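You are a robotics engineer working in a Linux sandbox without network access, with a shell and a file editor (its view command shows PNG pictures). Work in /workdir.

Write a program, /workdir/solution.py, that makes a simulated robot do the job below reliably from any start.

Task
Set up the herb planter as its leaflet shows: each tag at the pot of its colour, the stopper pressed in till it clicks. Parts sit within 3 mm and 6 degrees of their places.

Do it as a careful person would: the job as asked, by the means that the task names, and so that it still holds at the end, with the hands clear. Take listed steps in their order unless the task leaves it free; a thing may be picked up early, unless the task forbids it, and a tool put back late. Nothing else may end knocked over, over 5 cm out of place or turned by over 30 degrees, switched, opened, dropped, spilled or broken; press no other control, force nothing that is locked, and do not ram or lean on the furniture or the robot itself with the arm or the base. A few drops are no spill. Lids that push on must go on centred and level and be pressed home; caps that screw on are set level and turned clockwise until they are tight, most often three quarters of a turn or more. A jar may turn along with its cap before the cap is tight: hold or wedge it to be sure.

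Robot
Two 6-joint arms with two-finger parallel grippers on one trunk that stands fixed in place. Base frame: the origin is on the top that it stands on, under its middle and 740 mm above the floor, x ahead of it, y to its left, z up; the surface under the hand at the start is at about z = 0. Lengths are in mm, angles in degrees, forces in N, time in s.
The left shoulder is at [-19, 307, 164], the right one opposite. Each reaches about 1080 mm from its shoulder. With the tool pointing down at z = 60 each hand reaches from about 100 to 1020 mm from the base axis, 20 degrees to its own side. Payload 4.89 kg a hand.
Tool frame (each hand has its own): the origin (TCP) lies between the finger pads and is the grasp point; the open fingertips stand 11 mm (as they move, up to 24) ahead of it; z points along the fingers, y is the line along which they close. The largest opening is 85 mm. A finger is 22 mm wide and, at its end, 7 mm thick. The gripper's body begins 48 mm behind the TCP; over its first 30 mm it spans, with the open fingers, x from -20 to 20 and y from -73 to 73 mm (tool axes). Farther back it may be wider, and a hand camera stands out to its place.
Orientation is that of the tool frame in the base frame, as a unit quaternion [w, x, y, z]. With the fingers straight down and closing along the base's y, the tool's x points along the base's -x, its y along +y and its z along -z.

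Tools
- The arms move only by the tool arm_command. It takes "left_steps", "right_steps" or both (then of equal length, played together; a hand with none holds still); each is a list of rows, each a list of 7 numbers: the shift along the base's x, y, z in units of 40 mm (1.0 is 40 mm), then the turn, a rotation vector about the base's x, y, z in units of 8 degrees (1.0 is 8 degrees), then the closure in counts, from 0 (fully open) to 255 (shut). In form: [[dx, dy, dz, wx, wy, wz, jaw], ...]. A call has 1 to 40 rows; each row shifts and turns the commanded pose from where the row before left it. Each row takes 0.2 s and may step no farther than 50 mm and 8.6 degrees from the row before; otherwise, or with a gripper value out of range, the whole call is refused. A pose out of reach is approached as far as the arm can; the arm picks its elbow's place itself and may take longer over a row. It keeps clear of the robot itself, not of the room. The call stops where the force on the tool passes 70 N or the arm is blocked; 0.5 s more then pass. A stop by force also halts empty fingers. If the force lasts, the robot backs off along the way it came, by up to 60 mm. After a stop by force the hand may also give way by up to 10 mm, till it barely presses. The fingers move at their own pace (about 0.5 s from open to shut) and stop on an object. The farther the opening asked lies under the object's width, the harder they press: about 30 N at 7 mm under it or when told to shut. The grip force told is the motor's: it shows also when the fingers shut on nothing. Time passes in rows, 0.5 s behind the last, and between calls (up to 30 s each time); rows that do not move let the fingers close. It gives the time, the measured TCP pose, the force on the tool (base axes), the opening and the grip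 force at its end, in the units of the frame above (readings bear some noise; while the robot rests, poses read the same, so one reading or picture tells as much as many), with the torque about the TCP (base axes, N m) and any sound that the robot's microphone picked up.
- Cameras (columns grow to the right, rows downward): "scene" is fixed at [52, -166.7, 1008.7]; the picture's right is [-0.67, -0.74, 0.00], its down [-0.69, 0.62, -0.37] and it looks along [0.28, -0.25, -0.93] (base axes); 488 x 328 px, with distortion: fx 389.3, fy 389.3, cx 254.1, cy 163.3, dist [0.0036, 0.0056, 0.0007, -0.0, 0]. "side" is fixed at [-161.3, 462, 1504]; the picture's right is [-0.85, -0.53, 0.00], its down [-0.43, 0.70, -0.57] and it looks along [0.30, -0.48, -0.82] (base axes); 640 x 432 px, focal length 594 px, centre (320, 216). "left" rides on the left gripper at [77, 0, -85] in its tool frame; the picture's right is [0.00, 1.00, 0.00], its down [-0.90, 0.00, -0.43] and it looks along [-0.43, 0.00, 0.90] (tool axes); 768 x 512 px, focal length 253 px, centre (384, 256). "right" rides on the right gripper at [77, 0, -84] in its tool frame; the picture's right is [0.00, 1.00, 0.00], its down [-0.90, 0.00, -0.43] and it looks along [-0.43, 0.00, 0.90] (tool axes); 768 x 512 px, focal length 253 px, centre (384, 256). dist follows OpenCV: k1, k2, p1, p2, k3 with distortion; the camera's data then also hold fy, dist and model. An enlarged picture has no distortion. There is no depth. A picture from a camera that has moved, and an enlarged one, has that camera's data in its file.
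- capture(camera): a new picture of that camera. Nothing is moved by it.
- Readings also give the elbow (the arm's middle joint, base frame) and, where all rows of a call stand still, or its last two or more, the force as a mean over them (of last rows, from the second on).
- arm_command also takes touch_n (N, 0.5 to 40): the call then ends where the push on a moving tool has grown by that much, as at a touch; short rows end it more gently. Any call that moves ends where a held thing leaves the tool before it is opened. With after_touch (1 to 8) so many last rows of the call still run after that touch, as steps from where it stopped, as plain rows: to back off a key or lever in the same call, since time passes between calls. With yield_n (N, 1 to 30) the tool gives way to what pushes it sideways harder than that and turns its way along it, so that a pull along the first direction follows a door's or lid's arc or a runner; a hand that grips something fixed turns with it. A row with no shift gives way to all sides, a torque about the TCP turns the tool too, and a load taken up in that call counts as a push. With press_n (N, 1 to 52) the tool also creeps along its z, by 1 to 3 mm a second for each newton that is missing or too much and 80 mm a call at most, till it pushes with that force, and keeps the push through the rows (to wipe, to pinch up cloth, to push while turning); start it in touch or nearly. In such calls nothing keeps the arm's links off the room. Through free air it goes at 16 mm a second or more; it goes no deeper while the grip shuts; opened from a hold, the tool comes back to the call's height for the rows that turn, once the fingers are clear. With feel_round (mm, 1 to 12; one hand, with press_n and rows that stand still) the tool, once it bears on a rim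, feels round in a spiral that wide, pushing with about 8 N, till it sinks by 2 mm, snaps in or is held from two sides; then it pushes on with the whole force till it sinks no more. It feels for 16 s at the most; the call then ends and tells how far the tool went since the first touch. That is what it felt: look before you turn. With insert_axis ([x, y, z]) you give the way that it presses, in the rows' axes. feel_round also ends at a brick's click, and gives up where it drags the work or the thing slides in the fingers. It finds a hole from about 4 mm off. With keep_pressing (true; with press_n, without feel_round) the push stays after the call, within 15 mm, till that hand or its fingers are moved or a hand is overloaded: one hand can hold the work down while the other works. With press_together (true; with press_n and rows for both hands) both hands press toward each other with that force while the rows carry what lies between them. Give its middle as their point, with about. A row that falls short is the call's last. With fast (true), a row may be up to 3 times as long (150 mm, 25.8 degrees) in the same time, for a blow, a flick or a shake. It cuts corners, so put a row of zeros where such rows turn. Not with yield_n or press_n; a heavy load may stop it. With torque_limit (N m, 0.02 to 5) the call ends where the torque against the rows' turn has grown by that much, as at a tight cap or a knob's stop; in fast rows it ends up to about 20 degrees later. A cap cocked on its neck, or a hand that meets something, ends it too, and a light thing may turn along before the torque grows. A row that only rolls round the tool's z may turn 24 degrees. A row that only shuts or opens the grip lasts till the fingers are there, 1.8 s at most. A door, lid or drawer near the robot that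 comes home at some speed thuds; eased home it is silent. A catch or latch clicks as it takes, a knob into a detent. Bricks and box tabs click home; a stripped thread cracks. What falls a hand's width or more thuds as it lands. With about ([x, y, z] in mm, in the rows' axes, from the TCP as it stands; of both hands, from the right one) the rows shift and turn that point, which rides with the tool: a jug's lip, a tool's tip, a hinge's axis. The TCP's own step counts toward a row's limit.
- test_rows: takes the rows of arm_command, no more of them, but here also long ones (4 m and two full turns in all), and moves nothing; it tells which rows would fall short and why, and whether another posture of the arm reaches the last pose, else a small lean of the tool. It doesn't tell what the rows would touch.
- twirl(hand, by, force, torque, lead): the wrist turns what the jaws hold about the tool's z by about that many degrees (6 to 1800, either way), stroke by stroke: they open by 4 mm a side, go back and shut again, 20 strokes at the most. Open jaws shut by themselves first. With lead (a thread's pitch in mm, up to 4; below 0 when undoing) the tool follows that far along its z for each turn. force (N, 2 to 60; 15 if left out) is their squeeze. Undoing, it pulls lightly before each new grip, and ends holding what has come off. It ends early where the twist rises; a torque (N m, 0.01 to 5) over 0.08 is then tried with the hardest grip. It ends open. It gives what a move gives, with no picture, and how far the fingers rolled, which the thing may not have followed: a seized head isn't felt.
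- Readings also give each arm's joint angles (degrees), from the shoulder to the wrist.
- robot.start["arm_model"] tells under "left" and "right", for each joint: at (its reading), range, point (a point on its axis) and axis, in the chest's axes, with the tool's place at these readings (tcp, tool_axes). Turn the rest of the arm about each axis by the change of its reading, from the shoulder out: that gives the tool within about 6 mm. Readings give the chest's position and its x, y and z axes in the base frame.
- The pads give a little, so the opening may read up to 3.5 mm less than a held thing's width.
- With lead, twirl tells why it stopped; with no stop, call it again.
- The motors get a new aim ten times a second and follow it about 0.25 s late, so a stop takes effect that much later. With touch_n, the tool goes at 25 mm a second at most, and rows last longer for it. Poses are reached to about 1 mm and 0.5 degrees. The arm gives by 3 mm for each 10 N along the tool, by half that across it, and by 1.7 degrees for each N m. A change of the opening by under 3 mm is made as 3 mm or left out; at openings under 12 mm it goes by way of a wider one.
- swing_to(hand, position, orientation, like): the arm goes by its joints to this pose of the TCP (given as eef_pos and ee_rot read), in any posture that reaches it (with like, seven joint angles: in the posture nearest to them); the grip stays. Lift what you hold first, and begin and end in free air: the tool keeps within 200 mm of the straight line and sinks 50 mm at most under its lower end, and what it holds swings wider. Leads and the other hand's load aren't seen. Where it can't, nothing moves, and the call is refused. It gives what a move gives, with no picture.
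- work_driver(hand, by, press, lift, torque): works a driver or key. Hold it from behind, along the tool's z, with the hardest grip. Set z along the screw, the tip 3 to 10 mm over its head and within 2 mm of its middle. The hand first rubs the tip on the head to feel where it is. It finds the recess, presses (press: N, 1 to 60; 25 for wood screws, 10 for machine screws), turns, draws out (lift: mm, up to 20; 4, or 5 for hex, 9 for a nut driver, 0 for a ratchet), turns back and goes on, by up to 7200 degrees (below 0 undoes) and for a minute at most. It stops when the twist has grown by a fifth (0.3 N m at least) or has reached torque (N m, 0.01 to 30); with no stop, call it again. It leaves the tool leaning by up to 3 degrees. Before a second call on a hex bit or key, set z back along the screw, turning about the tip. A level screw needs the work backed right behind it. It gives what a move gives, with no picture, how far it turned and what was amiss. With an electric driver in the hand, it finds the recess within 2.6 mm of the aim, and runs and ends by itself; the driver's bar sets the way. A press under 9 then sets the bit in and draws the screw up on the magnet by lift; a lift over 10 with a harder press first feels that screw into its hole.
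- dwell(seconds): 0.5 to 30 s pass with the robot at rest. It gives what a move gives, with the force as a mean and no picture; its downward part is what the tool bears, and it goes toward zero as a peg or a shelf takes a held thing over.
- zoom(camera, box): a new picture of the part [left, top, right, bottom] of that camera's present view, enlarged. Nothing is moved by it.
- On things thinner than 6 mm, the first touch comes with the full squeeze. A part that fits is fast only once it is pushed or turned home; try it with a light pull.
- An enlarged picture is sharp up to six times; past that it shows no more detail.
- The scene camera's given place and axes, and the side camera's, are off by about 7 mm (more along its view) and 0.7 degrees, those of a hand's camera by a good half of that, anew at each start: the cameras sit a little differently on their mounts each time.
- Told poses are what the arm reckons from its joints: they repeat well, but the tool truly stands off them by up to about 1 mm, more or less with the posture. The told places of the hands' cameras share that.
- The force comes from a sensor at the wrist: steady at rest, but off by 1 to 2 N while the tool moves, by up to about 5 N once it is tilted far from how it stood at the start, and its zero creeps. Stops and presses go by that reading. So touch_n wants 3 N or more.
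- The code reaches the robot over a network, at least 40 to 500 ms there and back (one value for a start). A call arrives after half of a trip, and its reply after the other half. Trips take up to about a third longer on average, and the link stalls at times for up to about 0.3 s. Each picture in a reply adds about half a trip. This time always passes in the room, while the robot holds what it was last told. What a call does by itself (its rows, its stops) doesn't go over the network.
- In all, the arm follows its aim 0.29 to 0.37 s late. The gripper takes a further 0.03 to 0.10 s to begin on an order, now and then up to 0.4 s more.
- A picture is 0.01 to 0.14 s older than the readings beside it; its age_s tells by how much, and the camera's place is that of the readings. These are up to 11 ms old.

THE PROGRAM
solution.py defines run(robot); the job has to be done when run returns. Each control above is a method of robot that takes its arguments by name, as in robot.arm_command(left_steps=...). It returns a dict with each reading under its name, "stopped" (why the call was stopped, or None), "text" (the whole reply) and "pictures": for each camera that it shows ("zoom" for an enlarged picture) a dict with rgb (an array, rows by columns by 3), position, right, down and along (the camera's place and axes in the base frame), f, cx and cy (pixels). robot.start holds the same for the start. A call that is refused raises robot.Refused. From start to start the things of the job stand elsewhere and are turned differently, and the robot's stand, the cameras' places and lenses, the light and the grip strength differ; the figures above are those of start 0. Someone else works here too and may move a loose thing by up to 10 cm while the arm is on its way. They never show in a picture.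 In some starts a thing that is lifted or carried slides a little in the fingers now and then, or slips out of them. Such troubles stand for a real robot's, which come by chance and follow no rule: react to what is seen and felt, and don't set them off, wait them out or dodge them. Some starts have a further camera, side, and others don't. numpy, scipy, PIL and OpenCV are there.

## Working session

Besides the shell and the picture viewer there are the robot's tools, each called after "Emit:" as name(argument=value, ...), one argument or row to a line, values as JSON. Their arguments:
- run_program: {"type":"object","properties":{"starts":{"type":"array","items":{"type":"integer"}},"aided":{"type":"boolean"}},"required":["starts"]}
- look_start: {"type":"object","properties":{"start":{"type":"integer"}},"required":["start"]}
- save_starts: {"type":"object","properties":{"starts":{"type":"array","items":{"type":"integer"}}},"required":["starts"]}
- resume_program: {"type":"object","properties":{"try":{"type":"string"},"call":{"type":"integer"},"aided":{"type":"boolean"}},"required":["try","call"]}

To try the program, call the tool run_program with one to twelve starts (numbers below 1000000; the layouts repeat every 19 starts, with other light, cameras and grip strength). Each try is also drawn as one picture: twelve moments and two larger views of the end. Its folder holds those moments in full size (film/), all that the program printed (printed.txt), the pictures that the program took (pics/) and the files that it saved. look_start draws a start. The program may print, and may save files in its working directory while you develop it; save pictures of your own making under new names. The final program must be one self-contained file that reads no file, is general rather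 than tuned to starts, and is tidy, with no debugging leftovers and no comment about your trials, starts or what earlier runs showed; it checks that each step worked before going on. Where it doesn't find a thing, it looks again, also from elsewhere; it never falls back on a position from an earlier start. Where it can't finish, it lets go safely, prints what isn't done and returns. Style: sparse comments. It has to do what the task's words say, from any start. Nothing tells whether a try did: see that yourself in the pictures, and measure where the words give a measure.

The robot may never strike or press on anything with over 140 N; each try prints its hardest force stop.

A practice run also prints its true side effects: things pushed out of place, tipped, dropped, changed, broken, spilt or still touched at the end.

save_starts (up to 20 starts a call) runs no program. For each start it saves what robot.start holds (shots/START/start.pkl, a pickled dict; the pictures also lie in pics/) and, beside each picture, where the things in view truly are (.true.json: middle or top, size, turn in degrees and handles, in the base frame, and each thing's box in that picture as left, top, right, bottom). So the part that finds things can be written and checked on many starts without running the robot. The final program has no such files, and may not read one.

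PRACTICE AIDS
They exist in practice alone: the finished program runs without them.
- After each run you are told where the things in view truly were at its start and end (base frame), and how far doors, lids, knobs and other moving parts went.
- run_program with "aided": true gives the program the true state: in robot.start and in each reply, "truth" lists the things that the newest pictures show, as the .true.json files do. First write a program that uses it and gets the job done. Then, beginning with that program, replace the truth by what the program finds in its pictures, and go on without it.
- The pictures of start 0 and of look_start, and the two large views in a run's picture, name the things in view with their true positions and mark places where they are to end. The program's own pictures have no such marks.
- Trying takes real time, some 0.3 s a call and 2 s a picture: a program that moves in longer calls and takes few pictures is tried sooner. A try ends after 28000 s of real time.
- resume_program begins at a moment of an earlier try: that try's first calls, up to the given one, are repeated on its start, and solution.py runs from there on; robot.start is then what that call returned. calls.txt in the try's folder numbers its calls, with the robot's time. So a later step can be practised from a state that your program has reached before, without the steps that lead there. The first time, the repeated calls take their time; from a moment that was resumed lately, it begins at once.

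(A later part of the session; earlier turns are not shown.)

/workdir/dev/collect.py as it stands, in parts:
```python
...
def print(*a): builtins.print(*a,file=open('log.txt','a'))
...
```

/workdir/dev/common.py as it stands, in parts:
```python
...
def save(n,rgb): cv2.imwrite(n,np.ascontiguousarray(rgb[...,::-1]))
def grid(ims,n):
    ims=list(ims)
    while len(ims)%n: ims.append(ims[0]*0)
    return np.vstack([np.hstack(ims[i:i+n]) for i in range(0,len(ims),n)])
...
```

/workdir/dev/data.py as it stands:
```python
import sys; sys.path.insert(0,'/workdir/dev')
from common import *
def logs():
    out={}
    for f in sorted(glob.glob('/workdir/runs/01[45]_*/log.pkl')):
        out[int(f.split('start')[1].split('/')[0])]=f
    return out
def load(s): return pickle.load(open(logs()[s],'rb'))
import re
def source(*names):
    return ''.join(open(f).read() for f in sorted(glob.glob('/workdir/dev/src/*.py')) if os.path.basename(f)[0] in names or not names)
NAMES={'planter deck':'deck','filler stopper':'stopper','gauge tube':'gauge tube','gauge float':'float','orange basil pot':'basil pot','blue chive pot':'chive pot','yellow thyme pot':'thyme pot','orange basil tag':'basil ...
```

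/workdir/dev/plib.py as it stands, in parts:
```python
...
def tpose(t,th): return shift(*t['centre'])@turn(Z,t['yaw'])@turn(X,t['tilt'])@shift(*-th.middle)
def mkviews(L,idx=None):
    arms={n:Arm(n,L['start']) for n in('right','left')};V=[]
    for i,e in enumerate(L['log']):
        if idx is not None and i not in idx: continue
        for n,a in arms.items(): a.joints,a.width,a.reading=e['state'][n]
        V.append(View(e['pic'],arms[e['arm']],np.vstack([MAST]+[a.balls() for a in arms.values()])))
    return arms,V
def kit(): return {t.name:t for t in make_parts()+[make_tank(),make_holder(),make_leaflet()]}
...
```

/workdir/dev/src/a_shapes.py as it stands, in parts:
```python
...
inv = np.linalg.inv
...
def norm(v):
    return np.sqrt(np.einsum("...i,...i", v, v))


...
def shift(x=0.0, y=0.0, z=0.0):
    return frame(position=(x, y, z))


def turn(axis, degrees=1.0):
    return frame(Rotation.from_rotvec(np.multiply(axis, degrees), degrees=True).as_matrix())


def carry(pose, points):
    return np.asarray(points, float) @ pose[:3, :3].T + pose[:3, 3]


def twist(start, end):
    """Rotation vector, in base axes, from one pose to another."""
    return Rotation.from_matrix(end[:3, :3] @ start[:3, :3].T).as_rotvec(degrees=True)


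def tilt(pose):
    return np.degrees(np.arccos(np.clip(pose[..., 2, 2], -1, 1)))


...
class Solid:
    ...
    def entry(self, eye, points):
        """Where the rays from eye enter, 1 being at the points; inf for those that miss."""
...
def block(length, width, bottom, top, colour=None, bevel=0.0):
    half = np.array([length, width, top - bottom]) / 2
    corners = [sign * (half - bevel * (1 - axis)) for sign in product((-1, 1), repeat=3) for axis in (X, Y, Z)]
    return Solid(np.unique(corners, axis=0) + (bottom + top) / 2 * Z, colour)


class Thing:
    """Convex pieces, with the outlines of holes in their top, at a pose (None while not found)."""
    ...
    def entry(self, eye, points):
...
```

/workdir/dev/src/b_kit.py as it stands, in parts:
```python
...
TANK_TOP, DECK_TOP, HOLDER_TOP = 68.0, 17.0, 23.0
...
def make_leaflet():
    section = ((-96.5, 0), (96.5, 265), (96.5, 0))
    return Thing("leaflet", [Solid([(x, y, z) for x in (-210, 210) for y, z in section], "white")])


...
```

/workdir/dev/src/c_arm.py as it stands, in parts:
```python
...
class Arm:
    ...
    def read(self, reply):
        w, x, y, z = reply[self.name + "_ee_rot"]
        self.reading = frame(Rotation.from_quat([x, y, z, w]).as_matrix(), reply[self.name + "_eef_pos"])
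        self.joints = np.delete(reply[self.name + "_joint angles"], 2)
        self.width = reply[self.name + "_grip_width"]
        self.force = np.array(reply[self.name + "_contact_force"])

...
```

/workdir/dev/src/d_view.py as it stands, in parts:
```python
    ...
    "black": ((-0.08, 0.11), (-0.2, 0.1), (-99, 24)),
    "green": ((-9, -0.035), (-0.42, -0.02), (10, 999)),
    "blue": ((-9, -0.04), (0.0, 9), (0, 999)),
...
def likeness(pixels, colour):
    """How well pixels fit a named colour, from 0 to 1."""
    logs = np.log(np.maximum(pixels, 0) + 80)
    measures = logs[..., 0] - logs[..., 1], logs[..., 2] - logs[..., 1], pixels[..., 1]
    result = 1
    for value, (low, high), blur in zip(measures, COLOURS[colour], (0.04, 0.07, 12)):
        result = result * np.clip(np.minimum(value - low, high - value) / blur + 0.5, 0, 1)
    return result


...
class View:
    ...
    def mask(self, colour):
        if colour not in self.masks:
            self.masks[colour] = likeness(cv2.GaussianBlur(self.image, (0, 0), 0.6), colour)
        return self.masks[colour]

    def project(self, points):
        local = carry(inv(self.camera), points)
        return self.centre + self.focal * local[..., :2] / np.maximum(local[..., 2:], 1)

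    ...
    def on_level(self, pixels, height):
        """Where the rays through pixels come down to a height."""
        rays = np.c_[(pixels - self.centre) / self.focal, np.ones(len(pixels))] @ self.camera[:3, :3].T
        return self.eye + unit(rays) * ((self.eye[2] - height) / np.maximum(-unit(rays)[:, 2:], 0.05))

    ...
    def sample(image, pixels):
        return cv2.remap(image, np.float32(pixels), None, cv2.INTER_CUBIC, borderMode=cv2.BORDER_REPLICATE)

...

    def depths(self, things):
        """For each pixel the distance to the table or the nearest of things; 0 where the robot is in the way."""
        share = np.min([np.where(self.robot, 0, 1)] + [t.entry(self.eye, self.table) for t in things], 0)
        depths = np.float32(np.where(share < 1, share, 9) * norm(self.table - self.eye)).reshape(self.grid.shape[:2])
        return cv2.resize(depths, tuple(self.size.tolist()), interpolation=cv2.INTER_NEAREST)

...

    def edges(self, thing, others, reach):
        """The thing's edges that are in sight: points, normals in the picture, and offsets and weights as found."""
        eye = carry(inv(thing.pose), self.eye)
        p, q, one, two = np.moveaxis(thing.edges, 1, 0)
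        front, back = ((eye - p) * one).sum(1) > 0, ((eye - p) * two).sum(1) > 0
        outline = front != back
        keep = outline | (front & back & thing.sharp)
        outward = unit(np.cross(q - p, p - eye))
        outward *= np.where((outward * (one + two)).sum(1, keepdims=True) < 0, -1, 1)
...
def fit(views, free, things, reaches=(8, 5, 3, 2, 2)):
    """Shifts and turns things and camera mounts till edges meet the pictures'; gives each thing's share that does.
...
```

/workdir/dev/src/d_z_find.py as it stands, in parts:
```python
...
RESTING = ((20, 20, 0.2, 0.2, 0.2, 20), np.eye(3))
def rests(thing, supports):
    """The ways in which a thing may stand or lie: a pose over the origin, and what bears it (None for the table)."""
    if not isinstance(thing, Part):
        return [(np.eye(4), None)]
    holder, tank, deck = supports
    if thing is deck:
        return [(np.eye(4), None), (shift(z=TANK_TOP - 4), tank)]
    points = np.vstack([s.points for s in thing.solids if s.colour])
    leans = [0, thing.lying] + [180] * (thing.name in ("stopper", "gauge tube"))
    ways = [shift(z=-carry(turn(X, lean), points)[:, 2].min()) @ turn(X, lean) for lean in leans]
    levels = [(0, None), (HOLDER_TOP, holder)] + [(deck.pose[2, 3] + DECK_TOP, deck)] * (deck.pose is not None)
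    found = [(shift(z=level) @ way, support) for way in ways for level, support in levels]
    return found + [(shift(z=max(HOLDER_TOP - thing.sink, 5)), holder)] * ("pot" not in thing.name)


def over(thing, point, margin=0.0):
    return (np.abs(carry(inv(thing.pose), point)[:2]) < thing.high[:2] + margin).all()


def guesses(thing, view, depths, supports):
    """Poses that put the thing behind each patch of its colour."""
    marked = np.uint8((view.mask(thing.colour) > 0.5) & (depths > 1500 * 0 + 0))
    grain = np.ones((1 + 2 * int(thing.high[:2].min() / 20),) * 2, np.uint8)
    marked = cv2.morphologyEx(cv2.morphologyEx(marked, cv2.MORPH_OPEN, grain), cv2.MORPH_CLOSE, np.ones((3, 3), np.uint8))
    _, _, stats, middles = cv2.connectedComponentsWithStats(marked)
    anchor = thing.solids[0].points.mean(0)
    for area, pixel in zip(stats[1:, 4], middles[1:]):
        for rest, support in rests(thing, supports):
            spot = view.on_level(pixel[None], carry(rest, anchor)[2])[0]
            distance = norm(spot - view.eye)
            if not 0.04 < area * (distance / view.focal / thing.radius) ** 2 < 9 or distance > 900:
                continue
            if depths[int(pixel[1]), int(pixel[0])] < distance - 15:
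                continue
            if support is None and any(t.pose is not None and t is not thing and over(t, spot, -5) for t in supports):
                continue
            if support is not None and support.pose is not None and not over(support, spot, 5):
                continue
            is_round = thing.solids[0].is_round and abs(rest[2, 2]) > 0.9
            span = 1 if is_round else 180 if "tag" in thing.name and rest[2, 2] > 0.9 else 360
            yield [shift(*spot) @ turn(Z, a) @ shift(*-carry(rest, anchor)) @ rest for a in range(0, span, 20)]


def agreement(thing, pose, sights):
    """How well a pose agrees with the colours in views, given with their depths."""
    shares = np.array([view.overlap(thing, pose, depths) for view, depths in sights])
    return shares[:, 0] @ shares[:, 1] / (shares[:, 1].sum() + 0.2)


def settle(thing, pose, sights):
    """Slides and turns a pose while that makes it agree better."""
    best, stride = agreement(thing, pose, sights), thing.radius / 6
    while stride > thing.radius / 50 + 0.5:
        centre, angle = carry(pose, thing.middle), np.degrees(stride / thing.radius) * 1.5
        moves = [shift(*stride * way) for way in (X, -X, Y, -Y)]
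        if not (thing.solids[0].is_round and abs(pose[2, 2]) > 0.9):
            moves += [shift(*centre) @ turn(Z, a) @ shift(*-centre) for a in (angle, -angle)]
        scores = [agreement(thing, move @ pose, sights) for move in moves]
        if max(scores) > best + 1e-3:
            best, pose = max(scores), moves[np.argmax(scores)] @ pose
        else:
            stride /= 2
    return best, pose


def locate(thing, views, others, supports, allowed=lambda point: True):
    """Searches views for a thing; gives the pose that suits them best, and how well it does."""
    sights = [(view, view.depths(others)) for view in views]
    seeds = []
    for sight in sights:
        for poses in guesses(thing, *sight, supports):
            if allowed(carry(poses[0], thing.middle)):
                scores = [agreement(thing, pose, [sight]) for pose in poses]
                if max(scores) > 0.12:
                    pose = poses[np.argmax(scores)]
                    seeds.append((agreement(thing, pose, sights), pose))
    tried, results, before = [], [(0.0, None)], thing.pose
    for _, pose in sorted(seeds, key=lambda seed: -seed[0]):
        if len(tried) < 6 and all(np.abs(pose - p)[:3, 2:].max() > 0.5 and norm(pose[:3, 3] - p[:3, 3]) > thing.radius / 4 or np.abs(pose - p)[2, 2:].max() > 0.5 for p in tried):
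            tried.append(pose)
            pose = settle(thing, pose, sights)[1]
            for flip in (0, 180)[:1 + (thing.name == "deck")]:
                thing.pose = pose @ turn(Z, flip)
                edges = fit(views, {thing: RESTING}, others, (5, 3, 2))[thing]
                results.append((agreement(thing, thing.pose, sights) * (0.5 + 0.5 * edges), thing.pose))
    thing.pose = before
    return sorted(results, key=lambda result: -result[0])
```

View /tmp/a.png

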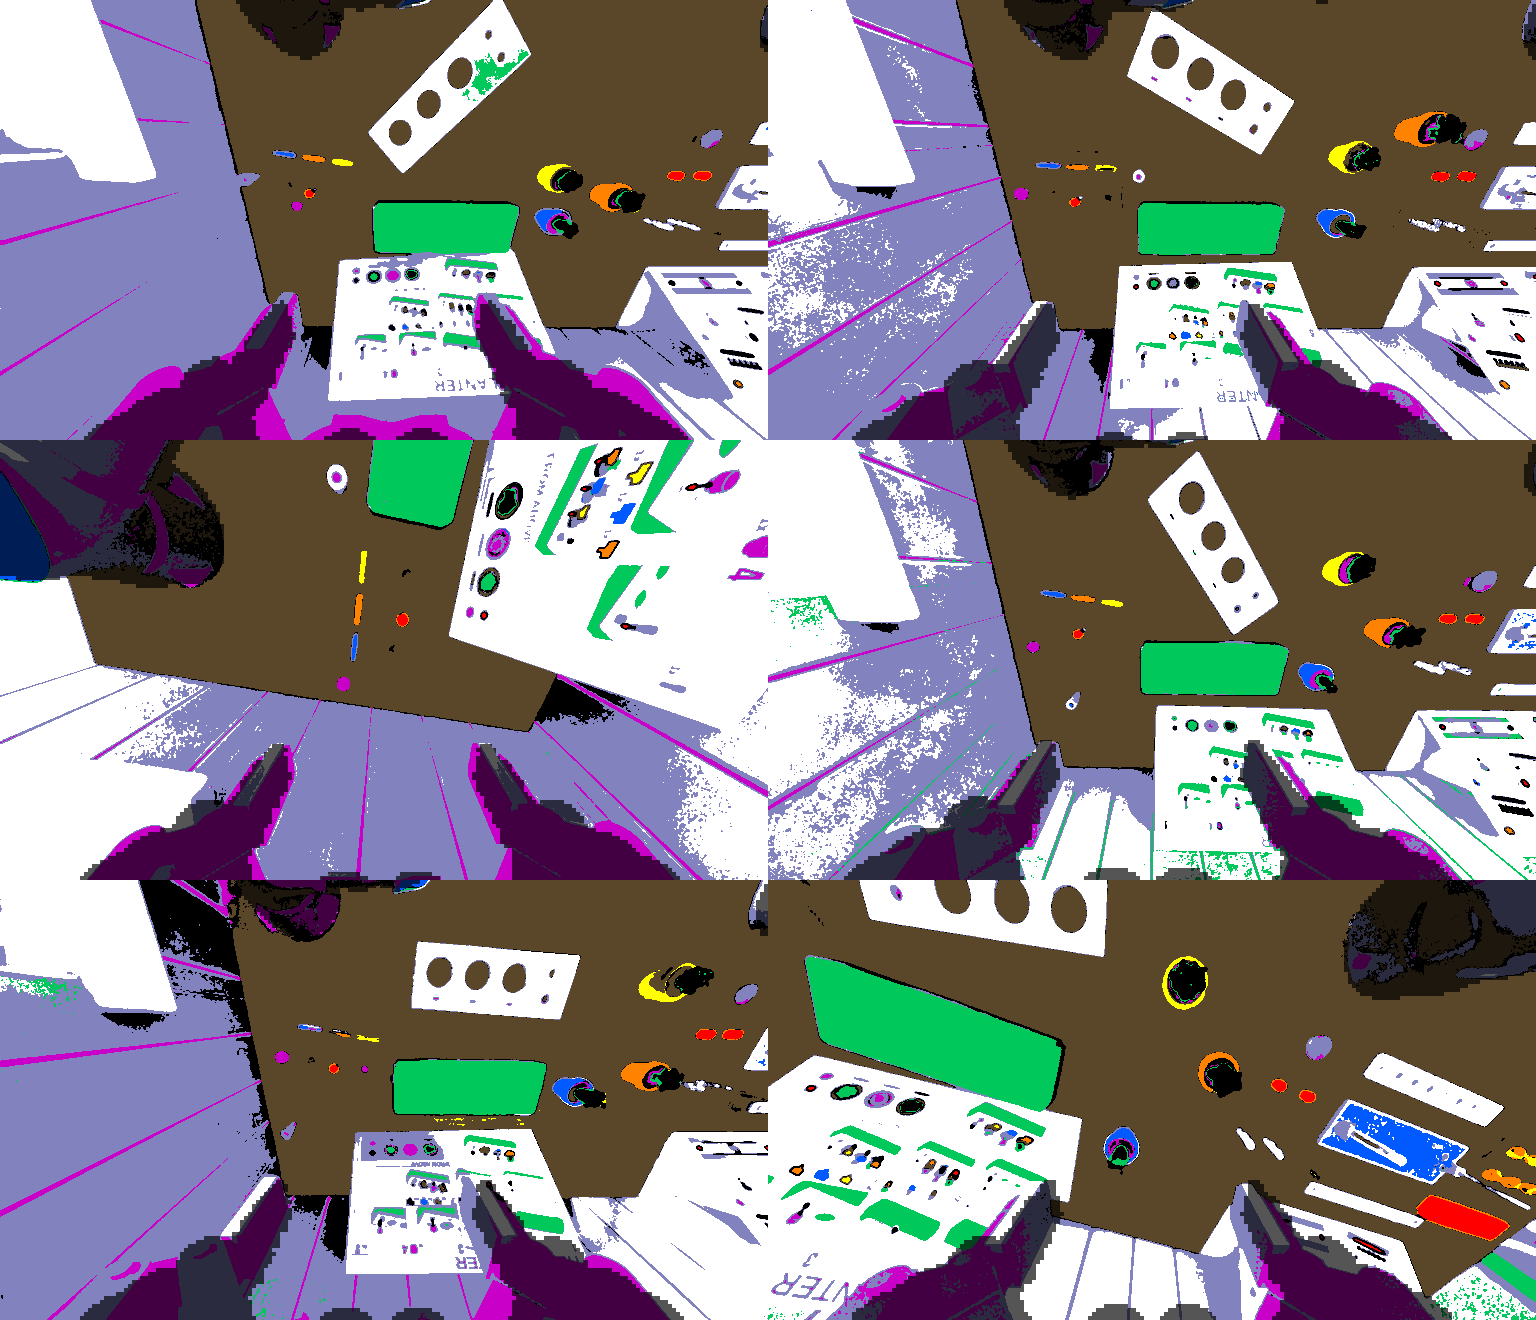

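```bash
cd /workdir; python - <<'E'
p='/workdir/dev/src/d_view.py';s=open(p).read()
a=s.index('    def depths(self'); b=s.index('    def edges(self')
s=s[:a]+'''    def depths(self, things, colour):
        """For each pixel the distance to the nearest of things; 0 where the robot or a thing of like colour shows."""
        shares = [np.where(self.robot, 0, np.inf)]
        for thing in things:
            share = thing.entry(self.eye, self.table)
            alike = thing.colour in (colour, None, "paper") or {thing.colour, colour} == {"white", "grey"}
            shares.append(np.where(share > 1, np.inf, 0 if alike else share))
        depths = np.minimum(np.min(shares, 0) * norm(self.table - self.eye), 9999).reshape(self.grid.shape[:2])
        depths[cv2.dilate(np.uint8(depths == 0), np.ones((3, 3), np.uint8)) > 0] = 0
        return cv2.resize(np.float32(depths), tuple(self.size.tolist()), interpolation=cv2.INTER_NEAREST)

    def overlap(self, thing, pose, depths):
        """How well a thing at a pose covers the patch of its colour, and how much of it is in sight."""
        solids = [(carry(inv(self.camera) @ pose, s.points), s.colour) for s in thing.solids]
        if min(points[:, 2].min() for points, _ in solids) < 10:
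            return 0.0, 0.0
        solids.sort(key=lambda solid: -norm(solid[0].mean(0)))
        outlines = [cv2.convexHull(np.float32(self.centre + self.focal * p[:, :2] / p[:, 2:]))[:, 0] for p, _ in solids]
        corners = np.vstack(outlines)
        area = max(cv2.contourArea(cv2.convexHull(corners)), 1)
        rim, step = int(3 + 0.15 * area ** 0.5), 1 + int(area ** 0.5 / 60)
        low, high = np.clip([corners.min(0) - rim, corners.max(0) + rim + 1], 0, self.size).astype(int)
        if (high - low).min() < 2:
            return 0.0, 0.0
        box = np.s_[low[1]:high[1]:step, low[0]:high[0]:step]
        labels = np.zeros(depths[box].shape, np.uint8)
        for i, outline in enumerate(outlines):
            cv2.fillConvexPoly(labels, np.int32((outline - low) * 16 / step), i + 1, shift=4)
        around = cv2.dilate(labels, np.ones((2 * rim // step + 1,) * 2, np.uint8)) > 0
        for hole in thing.holes if thing.name == "deck" else ():
            cv2.fillConvexPoly(labels, np.int32((self.project(carry(pose, hole)) - low) * 16 / step), 0, shift=4)
        shared = seen = 0
        for i, (points, colour) in enumerate(solids):
            clear = depths[box] > norm(points.mean(0))
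            if colour:
                shown = clear & (labels == i + 1)
                shared, seen = shared + self.mask(colour)[box][shown].sum(), seen + shown.sum()
        stray = self.mask(thing.colour)[box][around & clear & (labels == 0)].sum()
        return shared / (seen + stray + 1), min(2 * seen * step ** 2 / area, 1) * seen / (seen + 20)

'''+s[b:]
s=s.replace('''    logs = np.log(np.maximum''','''    if colour == "paper":
        return 1 - likeness(pixels, "wood")
    logs = np.log(np.maximum''')
s=s.replace('"green": ((-9, -0.035)','"green": ((-9, -0.045)')
open(p,'w').write(s)
p='/workdir/dev/src/b_kit.py';s=open(p).read()
s=s.replace('for y, z in section], "white")','for y, z in section], "paper")')
open(p,'w').write(s)
p='/workdir/dev/src/d_z_find.py';s=open(p).read()
s=s.replace('''[(0, None), (HOLDER_TOP, holder)] + [(deck.pose[2, 3] + DECK_TOP, deck)] * (deck.pose is not None)''','''[(0, None)] + [(t.pose[2, 3] + t.high[2], t) for t in (holder, deck) if t.pose is not None]''')
s=s.replace("(depths > 1500 * 0 + 0)","(depths > 0)").replace("view.depths(others))","view.depths(others, thing.colour))")
s+='''

def room_around(views):
    """The walls behind and to the right, from where the table's wood ends, with what may stand out from them."""
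    spots = []
    for view in views:
        wood = view.sample(view.mask("wood"), view.grid) > 0.8
        wood = cv2.erode(np.uint8(wood & ~view.robot.reshape(wood.shape)), np.ones((2, 2), np.uint8))
        _, labels, stats, _ = cv2.connectedComponentsWithStats(wood, connectivity=4)
        spots.append(view.table[((labels > 0) & (stats[labels, 4] > 150)).ravel()])
    spots = np.vstack(spots)
    spots = spots[(spots[:, 0] > 100) & (spots[:, 1] < 400)]
    back, side = np.sort(spots[:, 0])[-8], np.sort(spots[:, 1])[8]
    return [Thing("side wall", [block(3000, 400, 0, 2000)], pose=shift(0, side - 200)),
            Thing("back wall", [block(400, 3000, 0, 2000)], pose=shift(back + 200)),
            Thing("sill", [block(2000, 140, 240, 290)], pose=shift(back - 1420, side))]
'''
open(p,'w').write(s)
E
cat > dev/tloc.py <<'E'
exec(open('/workdir/dev/plib.py').read())
from multiprocessing import Pool
np.set_printoptions(suppress=True,precision=1,linewidth=150)
def one(s):
    L=load(s);arms,V=mkviews(L,range(5))
    K=kit();T=L['log'][-1]['truth'];sup=(K['holder'],K['tank'],K['deck'])
    ty=T['tank']['centre'][1];tx=T['tank']['centre'][0]
    room=room_around(V[:2])
    out=['W%.0f,%.0f'%(room[0].pose[1,3]+640-ty,room[1].pose[0,3]-505-tx)];t00=time.time()
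    for n in ('tank','leaflet','deck','cal','basil pot','chive pot','thyme pot','chive tag','basil tag','thyme tag','float','holder','gauge tube','stopper'):
        others=room+[u for u in K.values() if u.pose is not None and u.name!=n]
        if n=='cal':
            free={K['tank']:RESTING,K['deck']:RESTING};free.update({a.mount:((4,4,5,.4,.4,.4),None) for a in arms.values()})
            fit(V,free,others,(8,5,3,2,2));continue
        t=K[n];t0=time.time()
        if n=='holder': t.pose=tpose(T[n],t);continue
        if n=='leaflet':
            a,t.pose=settle(t,shift(*K['tank'].pose[:3,3]+160*X)@turn(Z,-90),[(v,v.depths(others,'paper')) for v in V[:2]])
            fit(V,{t:RESTING},others,(10,6,3));r=[(a,t.pose)]
        else: r=locate(t,V,others,sup)
        t.pose=r[0][1]
        if t.pose is None or n not in T: out.append(f'{n}:NONE');continue
        e=norm(t.centre-T[n]['centre']);alt=max([a for a,p in r[1:] if p is not None and norm(carry(p,t.middle)-t.centre)>25]+[0])
        ang=norm(twist(t.pose,tpose(T[n],t))) if n in('deck','leaflet') else 0
        out.append(f"{n.split()[0][:3]}{n.split()[-1][0]} {r[0][0]*100:.0f}/{alt*100:.0f}"+(f' E{e:.0f} A{ang:.0f}' if e>(7 if n in('deck','tank','leaflet') else 3) or ang>3 else '')+(f' t{time.time()-t0:.0f}' if time.time()-t0>4 else ''))
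    print(s,round(time.time()-t00),'|'.join(out),flush=True)
Pool(2).map(one,[int(a) for a in sys.argv[1:]] or range(20,39))
E
export OMP_NUM_THREADS=1; time python dev/tloc.py 20 21 22 23 25 28
```

```text
21 17 W19,11|tant 56/27|leal 81/0|decd 56/33|basp 22/21 E30 A0|chip 16/15 E42 A0|thyp 20/12 E27 A0|chit 41/27 E408 A0|bast 50/28|thyt 47/17|flof 45/36 E1036 A0|gaut 49/33|stos 49/0
20 17 W17,2|tant 67/34|leal 79/0|decd 76/48|basp 61/18 E4 A0|chip 48/21 E5 A0|thyp 65/17|chit 49/44 E469 A0|bast 46/26|thyt 54/23|flof 45/44|gaut 60/56|stos 63/0 E6 A0
22 18 W13,-6|tant 71/29|leal 80/0|decd 66/34|basp 67/17 E4 A0|chip 26/23 E531 A0|thyp 60/18 E3 A0|chit 36/35 E593 A0|bast 54/28|thyt 43/27|flof 52/48|gaut 61/33|stos 68/0
23 19 W10,5|tant 65/32|leal 82/0|decd 62/43|basp 26/23 E30 A0|chip 22/22 E48 A0|thyp 17/15 E17 A0|chit 32/15|bast 47/24|thyt 56/17|flof 48/39|gaut 65/43|stos 56/0
25 18 W5,11|tant 67/25|leal 75/0|decd 54/34|basp 19/18 E29 A0|chip 26/21 E543 A0|thyp 62/16|chit 51/38 E430 A0|bast 50/28|thyt 56/25|flof 45/44 E1011 A0|gaut 65/34|stos 55/0
28 21 W14,4|tant 65/29|leal 78/0|decd 65/37|basp 67/28|chip 37/33 E584 A0|thyp 17/16 E28 A0|chit 39/31 E531 A0|bast 33/26|thyt 40/28|flof 46/39 E848 A0|gaut 57/41|stos 71/0
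real	1m0.335s
user	1m54.007s
sys	0m1.322s
```

```bash
cd /workdir; python - <<'E'
p='/workdir/dev/src/d_view.py';s=open(p).read()
s=s.replace("int(3 + 0.15 * area ** 0.5)","int(min(4 + 0.3 * area ** 0.5, 30))")
open(p,'w').write(s)
p='/workdir/dev/src/d_z_find.py';s=open(p).read()
a=s.index('def guesses(');b=s.index('def agreement')
s=s[:a]+'''def is_upright_round(thing, pose):
    return thing.solids[0].is_round and abs(pose[2, 2]) > 0.9


def is_borne(thing, pose, support, supports):
    """Whether a pose lies over what is to bear it."""
    spot = carry(pose, thing.middle)
    if support is None:
        return not any(t.pose is not None and t is not thing and over(t, spot, -8) for t in supports)
    return support.pose is None or over(support, spot, 5)


def guesses(thing, view, depths, supports):
    """For each patch of the thing's colour and each way to rest, poses that put the thing behind the patch."""
    marked = np.uint8((view.mask(thing.colour) > 0.5) & (depths > 0))
    marked = cv2.morphologyEx(marked, cv2.MORPH_CLOSE, np.ones((3, 3), np.uint8))
    _, _, stats, middles = cv2.connectedComponentsWithStats(marked)
    anchors = [s.points.mean(0) for s in thing.solids if s.colour == thing.colour]
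    for (area, pixel), (rest, support) in product(zip(stats[1:, 4], middles[1:]), rests(thing, supports)):
        poses = []
        for anchor in carry(rest, anchors):
            spot = view.on_level(pixel[None], anchor[2])[0]
            distance = norm(spot - view.eye)
            size = area * (distance / view.focal) ** 2 / np.prod(np.sort(thing.solids[0].high - thing.solids[0].low)[1:])
            if 0.05 < size < 5 and distance < min(depths[int(pixel[1]), int(pixel[0])] + 15 or 900, 900) + 900 * (depths[int(pixel[1]), int(pixel[0])] == 0):
                spins = [0] if is_upright_round(thing, rest) else range(0, 360, 20)
                poses += [shift(*spot) @ turn(Z, a) @ shift(*-anchor) @ rest for a in spins]
        poses = [pose for pose in poses if is_borne(thing, pose, support, supports)]
        if poses:
            yield poses


'''+s[b:]
s=s.replace("if not (thing.solids[0].is_round and abs(pose[2, 2]) > 0.9):","if not is_upright_round(thing, pose):")
s=s.replace("(shares[:, 1].sum() + 0.2)","(shares[:, 1].sum() + 0.3) * (1 if pose[2, 2] > 0.9 else 0.85)")
s=s.replace("""all(np.abs(pose - p)[:3, 2:].max() > 0.5 and norm(pose[:3, 3] - p[:3, 3]) > thing.radius / 4 or np.abs(pose - p)[2, 2:].max() > 0.5 for p in tried)""",
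"""all(norm(carry(pose - p, thing.middle)) > thing.radius / 2 or np.abs(pose - p)[2, 2:].max() > 0.5 for p in tried)""")
s=s.replace("* (0.5 + 0.5 * edges)","* (0.2 + 0.8 * edges)")
open(p,'w').write(s)
E
export OMP_NUM_THREADS=1; time python dev/tloc.py
```

```text
20 20 W17,2|tant 53/24|leal 69/0 E38 A15|decd 72/40|basp 50/15|chip 45/14|thyp 58/13|chit 33/24 E470 A0|bast 45/23|thyt 53/17|flof 36/27|gaut 51/38|stos 51/22
23 22 W10,5|tant 54/21|leal 77/0 E7 A3|decd 52/32|basp 52/17 E5 A0|chip 39/15 E5 A0|thyp 60/13 E4 A0|chit 27/16|bast 41/20|thyt 47/16|flof 42/26|gaut 58/25 t4|stos 48/27
21 19 W19,11|tant 42/17|leal 76/0|decd 45/24|basp 30/13 E5 A0|chip 28/11 E4 A0|thyp 36/12|chit 24/20 E407 A0|bast 42/23|thyt 40/18|flof 31/28|gaut 43/23|stos 46/0
24 20 W13,9|tant 55/21|leal 75/0|decd 49/25|basp 53/19|chip 50/28|thyp 59/18|chit 36/31|bast 51/26|thyt 51/18|flof 46/28|gaut 64/21|stos 55/27
22 22 W13,-6|tant 62/20|leal 75/0|decd 57/19|basp 47/18 E5 A0|chip 44/15 E4 A0|thyp 54/14 E3 A0|chit 36/31 E430 A0|bast 47/24|thyt 38/19|flof 46/31|gaut 57/26|stos 61/15
25 22 W5,11|tant 57/0|leal 70/0|decd 42/27|basp 47/15|chip 51/15|thyp 55/12|chit 41/34 E430 A0|bast 41/21|thyt 49/18|flof 37/31|gaut 58/24 t4|stos 47/18
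26 21 W20,11|tant 56/22|leal 72/0|decd 60/26|basp 37/13 E4 A0|chip 44/22 E5 A0|thyp 56/19|chit 34/22|bast 40/18|thyt 47/18|flof 31/28|gaut 48/21|stos 40/20 E6 A0
29 22 W18,-4|tant 54/20|leal 73/0|decd 61/24|basp 58/16|chip 39/15|thyp 61/15|chit 42/35 E450 A0|bast 39/17|thyt 38/18|flof 42/31|gaut 59/25|stos 57/15
27 21 W13,-5|tant 60/21|leal 75/0 E4 A3|decd 57/28|basp 50/14|chip 51/18|thyp 50/13|chit 35/30|bast 41/25|thyt 52/18|flof 39/27|gaut 57/26|stos 59/15
30 24 W16,6|tant 56/20|leal 79/0|decd 56/28|basp 53/20 E4 A0|chip 45/13|thyp 52/17|chit 40/29 E396 A0|bast 43/22|thyt 44/25|flof 37/24|gaut 45/23|stos 48/10
28 27 W14,4|tant 54/21|leal 73/0|decd 55/28|basp 58/16|chip 56/18|thyp 32/11|chit 25/17|bast 29/19|thyt 34/22 t5|flof 34/30|gaut 51/25 t4|stos 64/18
31 22 W18,-5|tant 53/21|leal 72/0|decd 56/26|basp 56/16|chip 48/14|thyp 49/13|chit 31/30|bast 36/22|thyt 26/15|flof 38/29|gaut 58/24|stos 61/21
32 20 W7,5|tant 56/22|leal 75/0 E11 A2|decd 45/30|basp 38/24 E4 A0|chip 51/19|thyp 66/17|chit 44/38 E369 A0|bast 52/28|thyt 53/23|flof 38/25|gaut 49/24|stos 60/21
35 20 W12,5|tant 51/19|leal 76/0|decd 53/32|basp 19/16 E778 A0|chip 51/16|thyp 58/14|chit 34/22|bast 48/28|thyt 48/28|flof 40/23|gaut 54/24|stos 61/16
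33 20 W9,2|tant 58/22|leal 75/0|decd 59/24|basp 68/20|chip 59/17|thyp 61/16|chit 38/31 E440 A0|bast 40/22|thyt 46/15|flof 37/34|gaut 44/27 E3 A0|stos 57/13 E3 A0
36 22 W15,4|tant 52/7|leal 77/0|decd 51/35|basp 42/20 E3 A0|chip 47/14|thyp 46/18|chit 44/17|bast 51/28|thyt 50/26|flof 42/22|gaut 43/25 t4|stos 43/11
34 20 W8,3|tant 50/0|leal 76/0 E8 A2|decd 42/29|basp 50/21|chip 53/14|thyp 61/17|chit 46/38 E405 A0|bast 48/22|thyt 50/21|flof 42/26|gaut 59/20|stos 61/9
37 20 W7,6|tant 55/22|leal 73/0 E9 A3|decd 51/25|basp 30/12|chip 43/17|thyp 38/11|chit 26/23 E3 A0|bast 43/19 E4 A0|thyt 44/17|flof 29/27 E1008 A0|gaut 47/23|stos 38/17 E4 A0
38 19 W21,-4|tant 54/24|leal 76/0|decd 56/31|basp 57/14|chip 55/14|thyp 52/13|chit 35/20|bast 46/18|thyt 36/17|flof 39/26|gaut 58/29|stos 60/27
real	3m38.222s
user	6m50.905s
sys	0m4.778s
```

```bash
cd /workdir; cat > /tmp/t.py <<'E'
exec(open('/workdir/dev/plib.py').read())
np.set_printoptions(suppress=True,precision=1,linewidth=150)
ims=[]
for s,n in ((34,'chive tag'),(35,'basil pot'),(37,'float')):
    L=load(s);arms,V=mkviews(L,range(5))
    K=kit();T=L['log'][-1]['truth'];sup=(K['holder'],K['tank'],K['deck'])
    for m,t in K.items():
        if m in T and m!='holder': t.pose=tpose(T[m],t)
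    others=room_around(V[:2])+[u for u in K.values() if u.pose is not None and u.name!=n]
    free={K['tank']:RESTING,K['deck']:RESTING};free.update({a.mount:((4,4,5,.4,.4,.4),None) for a in arms.values()})
    fit(V,free,others,(8,5,3,2,2));t=K[n]
    print([np.r_[a.mount.pose[:3,3],twist(np.eye(4),a.mount.pose)] for a in arms.values()],K['tank'].centre,T[n]['centre'])
    r=locate(t,V,others,sup)
    for a,p in r[:3]+[(0,t.pose)]: print(round(a,2),carry(p,t.middle),tilt(p).round(),np.round([v.overlap(t,p,v.depths(others,t.colour)) for v in V],2).tolist())
    ims+=[V[0].image[:340],V[2].image[:340]]
save('/tmp/a.png',np.clip(grid(ims,2),0,255).astype(np.uint8))
E
python /tmp/t.py
```

```text
[array([ 1.8, -0.7,  1.8, -0.2,  0.5,  0.1]), array([ 6.2,  3.1,  2.1, -0.1, -0.3, -0.4])] [ 383.  -108.1   34. ] [332.0, -424.0, 27.0]
0.44 [ -71.6 -391.3   27. ] 0.0 [[0.0, 0.0], [0.0, 0.0], [0.0, 0.0], [0.0, 0.0], [0.93, 0.49]]
0.42 [ -73.8 -391.3   22. ] 0.0 [[0.0, 0.0], [0.0, 0.0], [0.0, 0.0], [0.0, 0.0], [0.92, 0.51]]
0.37 [ 330.5 -423.1   27. ] 0.0 [[0.58, 0.87], [0.31, 0.89], [0.0, 0.0], [0.56, 0.9], [0.47, 0.96]]
0 [ 332. -424.   27.] 0.0 [[0.52, 0.88], [0.29, 0.89], [0.0, 0.0], [0.49, 0.9], [0.46, 0.96]]
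[array([ 1.4,  2.3,  2.1, -0. , -0.1,  0.4]), array([-4. ,  1.9, -4.9,  0. , -0. , -0.6])] [ 383.5 -110.7   34. ] [438.0, 257.0, 46.0]
0.29 [439.4 263.1  45.9] 0.0 [[0.66, 0.1], [0.64, 0.21], [0.77, 0.32], [0.0, 0.0], [0.15, 0.04]]
0.18 [-307.7   37.7   27.7] 78.0 [[0.0, 0.0], [0.0, 0.0], [0.0, 0.0], [0.0, 0.0], [0.69, 0.4]]
0.17 [435.4 235.5  27.7] 78.0 [[0.35, 0.23], [0.38, 0.87], [0.42, 0.83], [0.0, 0.0], [0.18, 0.04]]
0 [438. 257.  46.] 0.0 [[0.65, 0.09], [0.73, 0.22], [0.7, 0.3], [0.0, 0.0], [0.13, 0.04]]
[array([-1.3, -1.4,  3.6, -0. ,  0.3,  0.1]), array([-0.7,  1.4, -4.2,  0.1,  0.4,  0.4])] [ 431.7 -261.8   33.9] [358.0, -514.0, 41.0]
0.27 [596.8 447.    5.8] 87.0 [[0.64, 0.9], [0.71, 0.87], [0.55, 0.96], [0.0, 0.0], [0.0, 0.0]]
0.26 [ 355.1 -517.3   41. ] 0.0 [[0.49, 0.88], [0.5, 0.94], [0.0, 0.0], [0.42, 0.87], [0.2, 0.84]]
0.26 [610.2 354.4   5.8] 87.0 [[0.51, 0.87], [0.6, 0.87], [0.72, 0.95], [0.0, 0.0], [0.0, 0.0]]
0 [ 358. -514.   41.] 0.0 [[0.3, 0.88], [0.32, 0.94], [0.0, 0.0], [0.56, 0.87], [0.09, 0.79]]
```

View /tmp/a.png

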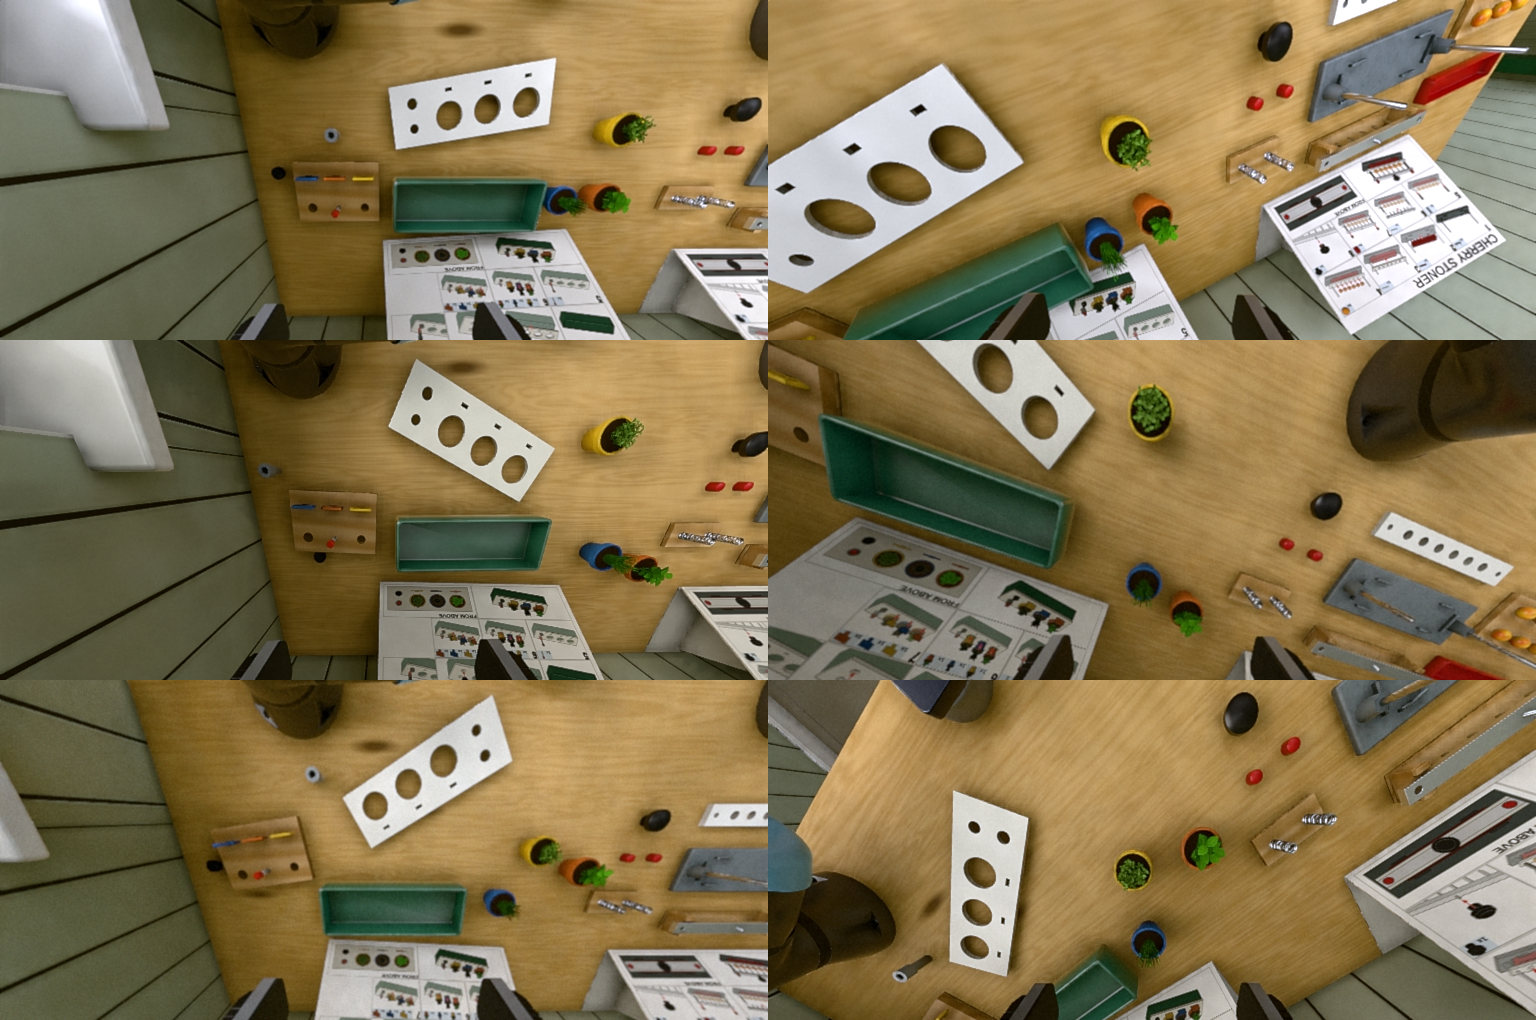

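```bash
cd /workdir; cat > /tmp/t.py <<'E'
exec(open('/workdir/dev/plib.py').read())
from multiprocessing import Pool
np.set_printoptions(suppress=True,precision=1,linewidth=170)
def one(s):
    L=load(s);arms,V=mkviews(L);T=L['log'][-1]['truth'];tags=[e['tag'] for e in L['log']];R=arms['right'];out=[]
    for idx,names in ((range(13),None),(range(5),None),([0,1,2,3,4,8,9],('deck','tank')),([0,1,2,3,4,8,9],None),([0,1,2,3,4,7,8,9],('deck','holder'))):
        K={n:t for n,t in kit().items() if n in T}
        for n,t in K.items():
            t.pose=tpose(T[n],t)
            if T[n]['tilt']<5: t.pose[2,3]=T[n]['foot_top_z'][0]
        for a in arms.values(): a.mount.pose=np.eye(4)
        free={t:((20,20,.05,.05,.05,20),np.eye(3)) for n,t in K.items() if (n in names if names else n!='leaflet')}
        free.update({a.mount:((3,3,5,.3,.3,.3),None) for a in arms.values()})
        fit([V[i] for i in idx if i<len(V)],free,list(K.values()),(8,5,3,2,2))
        out.append(R.mount.pose.copy())
    p=np.array([0,30,120.])
    print(s,len(V),' '.join(str(carry(m,p)-carry(out[0],p))+'%.2f'%norm(twist(m,out[0])) for m in out[1:]),flush=True)
Pool(2).map(one,[20,21,23,24,25,26,27,29,30,33,35,36,37,38])
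E
export OMP_NUM_THREADS=1; time python /tmp/t.py
```

```text
20 13 [-0.  -0.8 -0.5]0.17 [-0.1  0.4  0. ]0.05 [-0.  -0.1  0. ]0.01 [-0.1  0.   0. ]0.03
23 13 [ 0.4 -0.8 -1.1]0.18 [-0.4 -0.8 -0.9]0.21 [-0.1 -0.6 -0.3]0.14 [-0.2 -0.5 -0.2]0.12
21 13 [-0.2 -0.6 -1.6]0.29 [-0.4  0.1 -1.1]0.10 [-0.2  0.1 -1.2]0.10 [ 0.2  0.3 -1.2]0.12
24 13 [-0.  -0.2 -0.5]0.09 [ 0.1  0.3 -0.3]0.03 [ 0.1  0.1 -0.2]0.03 [ 0.   0.  -0.2]0.04
25 13 [ 0.7 -0.5 -0.9]0.12 [ 1.5 -0.6 -1.1]0.25 [ 1.2 -0.8 -0.6]0.17 [ 1.  -0.8 -0.4]0.17
27 13 [ 0.3 -0.2 -0.4]0.06 [-0.1 -0.2 -0.3]0.07 [ 0.   0.1 -0.3]0.02 [-0.  0.  0.]0.04
26 13 [ 0.6 -0.5 -0.7]0.10 [ 0. -0.  0.]0.03 [ 0.3  0.1 -0. ]0.06 [-0.  0. -0.]0.03
29 13 [ 0.4 -0.3  0. ]0.08 [ 0.  -0.1 -0.3]0.05 [ 0.1 -0.1 -0.1]0.04 [-0.  -0.2 -0.2]0.04
35 13 [ 0.1 -0.  -0.1]0.13 [ 0.   0.2 -0.2]0.03 [ 0.2  0.2 -0.1]0.05 [-0.1  0.2 -0. ]0.03
30 13 [ 0.2  0.5 -0.4]0.14 [-1.2  0.9 -0.1]0.22 [-0.6  0.5  0.1]0.12 [-0.6  0.3  0.3]0.11
36 13 [-0.3 -0.5 -0. ]0.09 [-0.3 -0.1 -0.1]0.05 [-0.2 -0.1 -0. ]0.03 [-0.1 -0.1  0. ]0.03
33 13 [ 0.4 -0.3 -1. ]0.13 [-0.8 -1.7 -1.3]0.21 [ 0.2 -0.7 -0.2]0.08 [-0.  -0.4 -0.2]0.02
37 13 [-0.2 -0.8 -0.9]0.15 [ 0.  -0.7 -0.8]0.14 [-0.1  0.1 -0.3]0.03 [-0.1  0.4 -0. ]0.03
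38 13 [ 0.   0.1 -0.7]0.05 [ 0.1 -0.2 -0.5]0.07 [ 0.  -0.2 -0.3]0.07 [-0. -0.  0.]0.01
real	2m9.331s
user	3m42.012s
sys	0m3.567s
```

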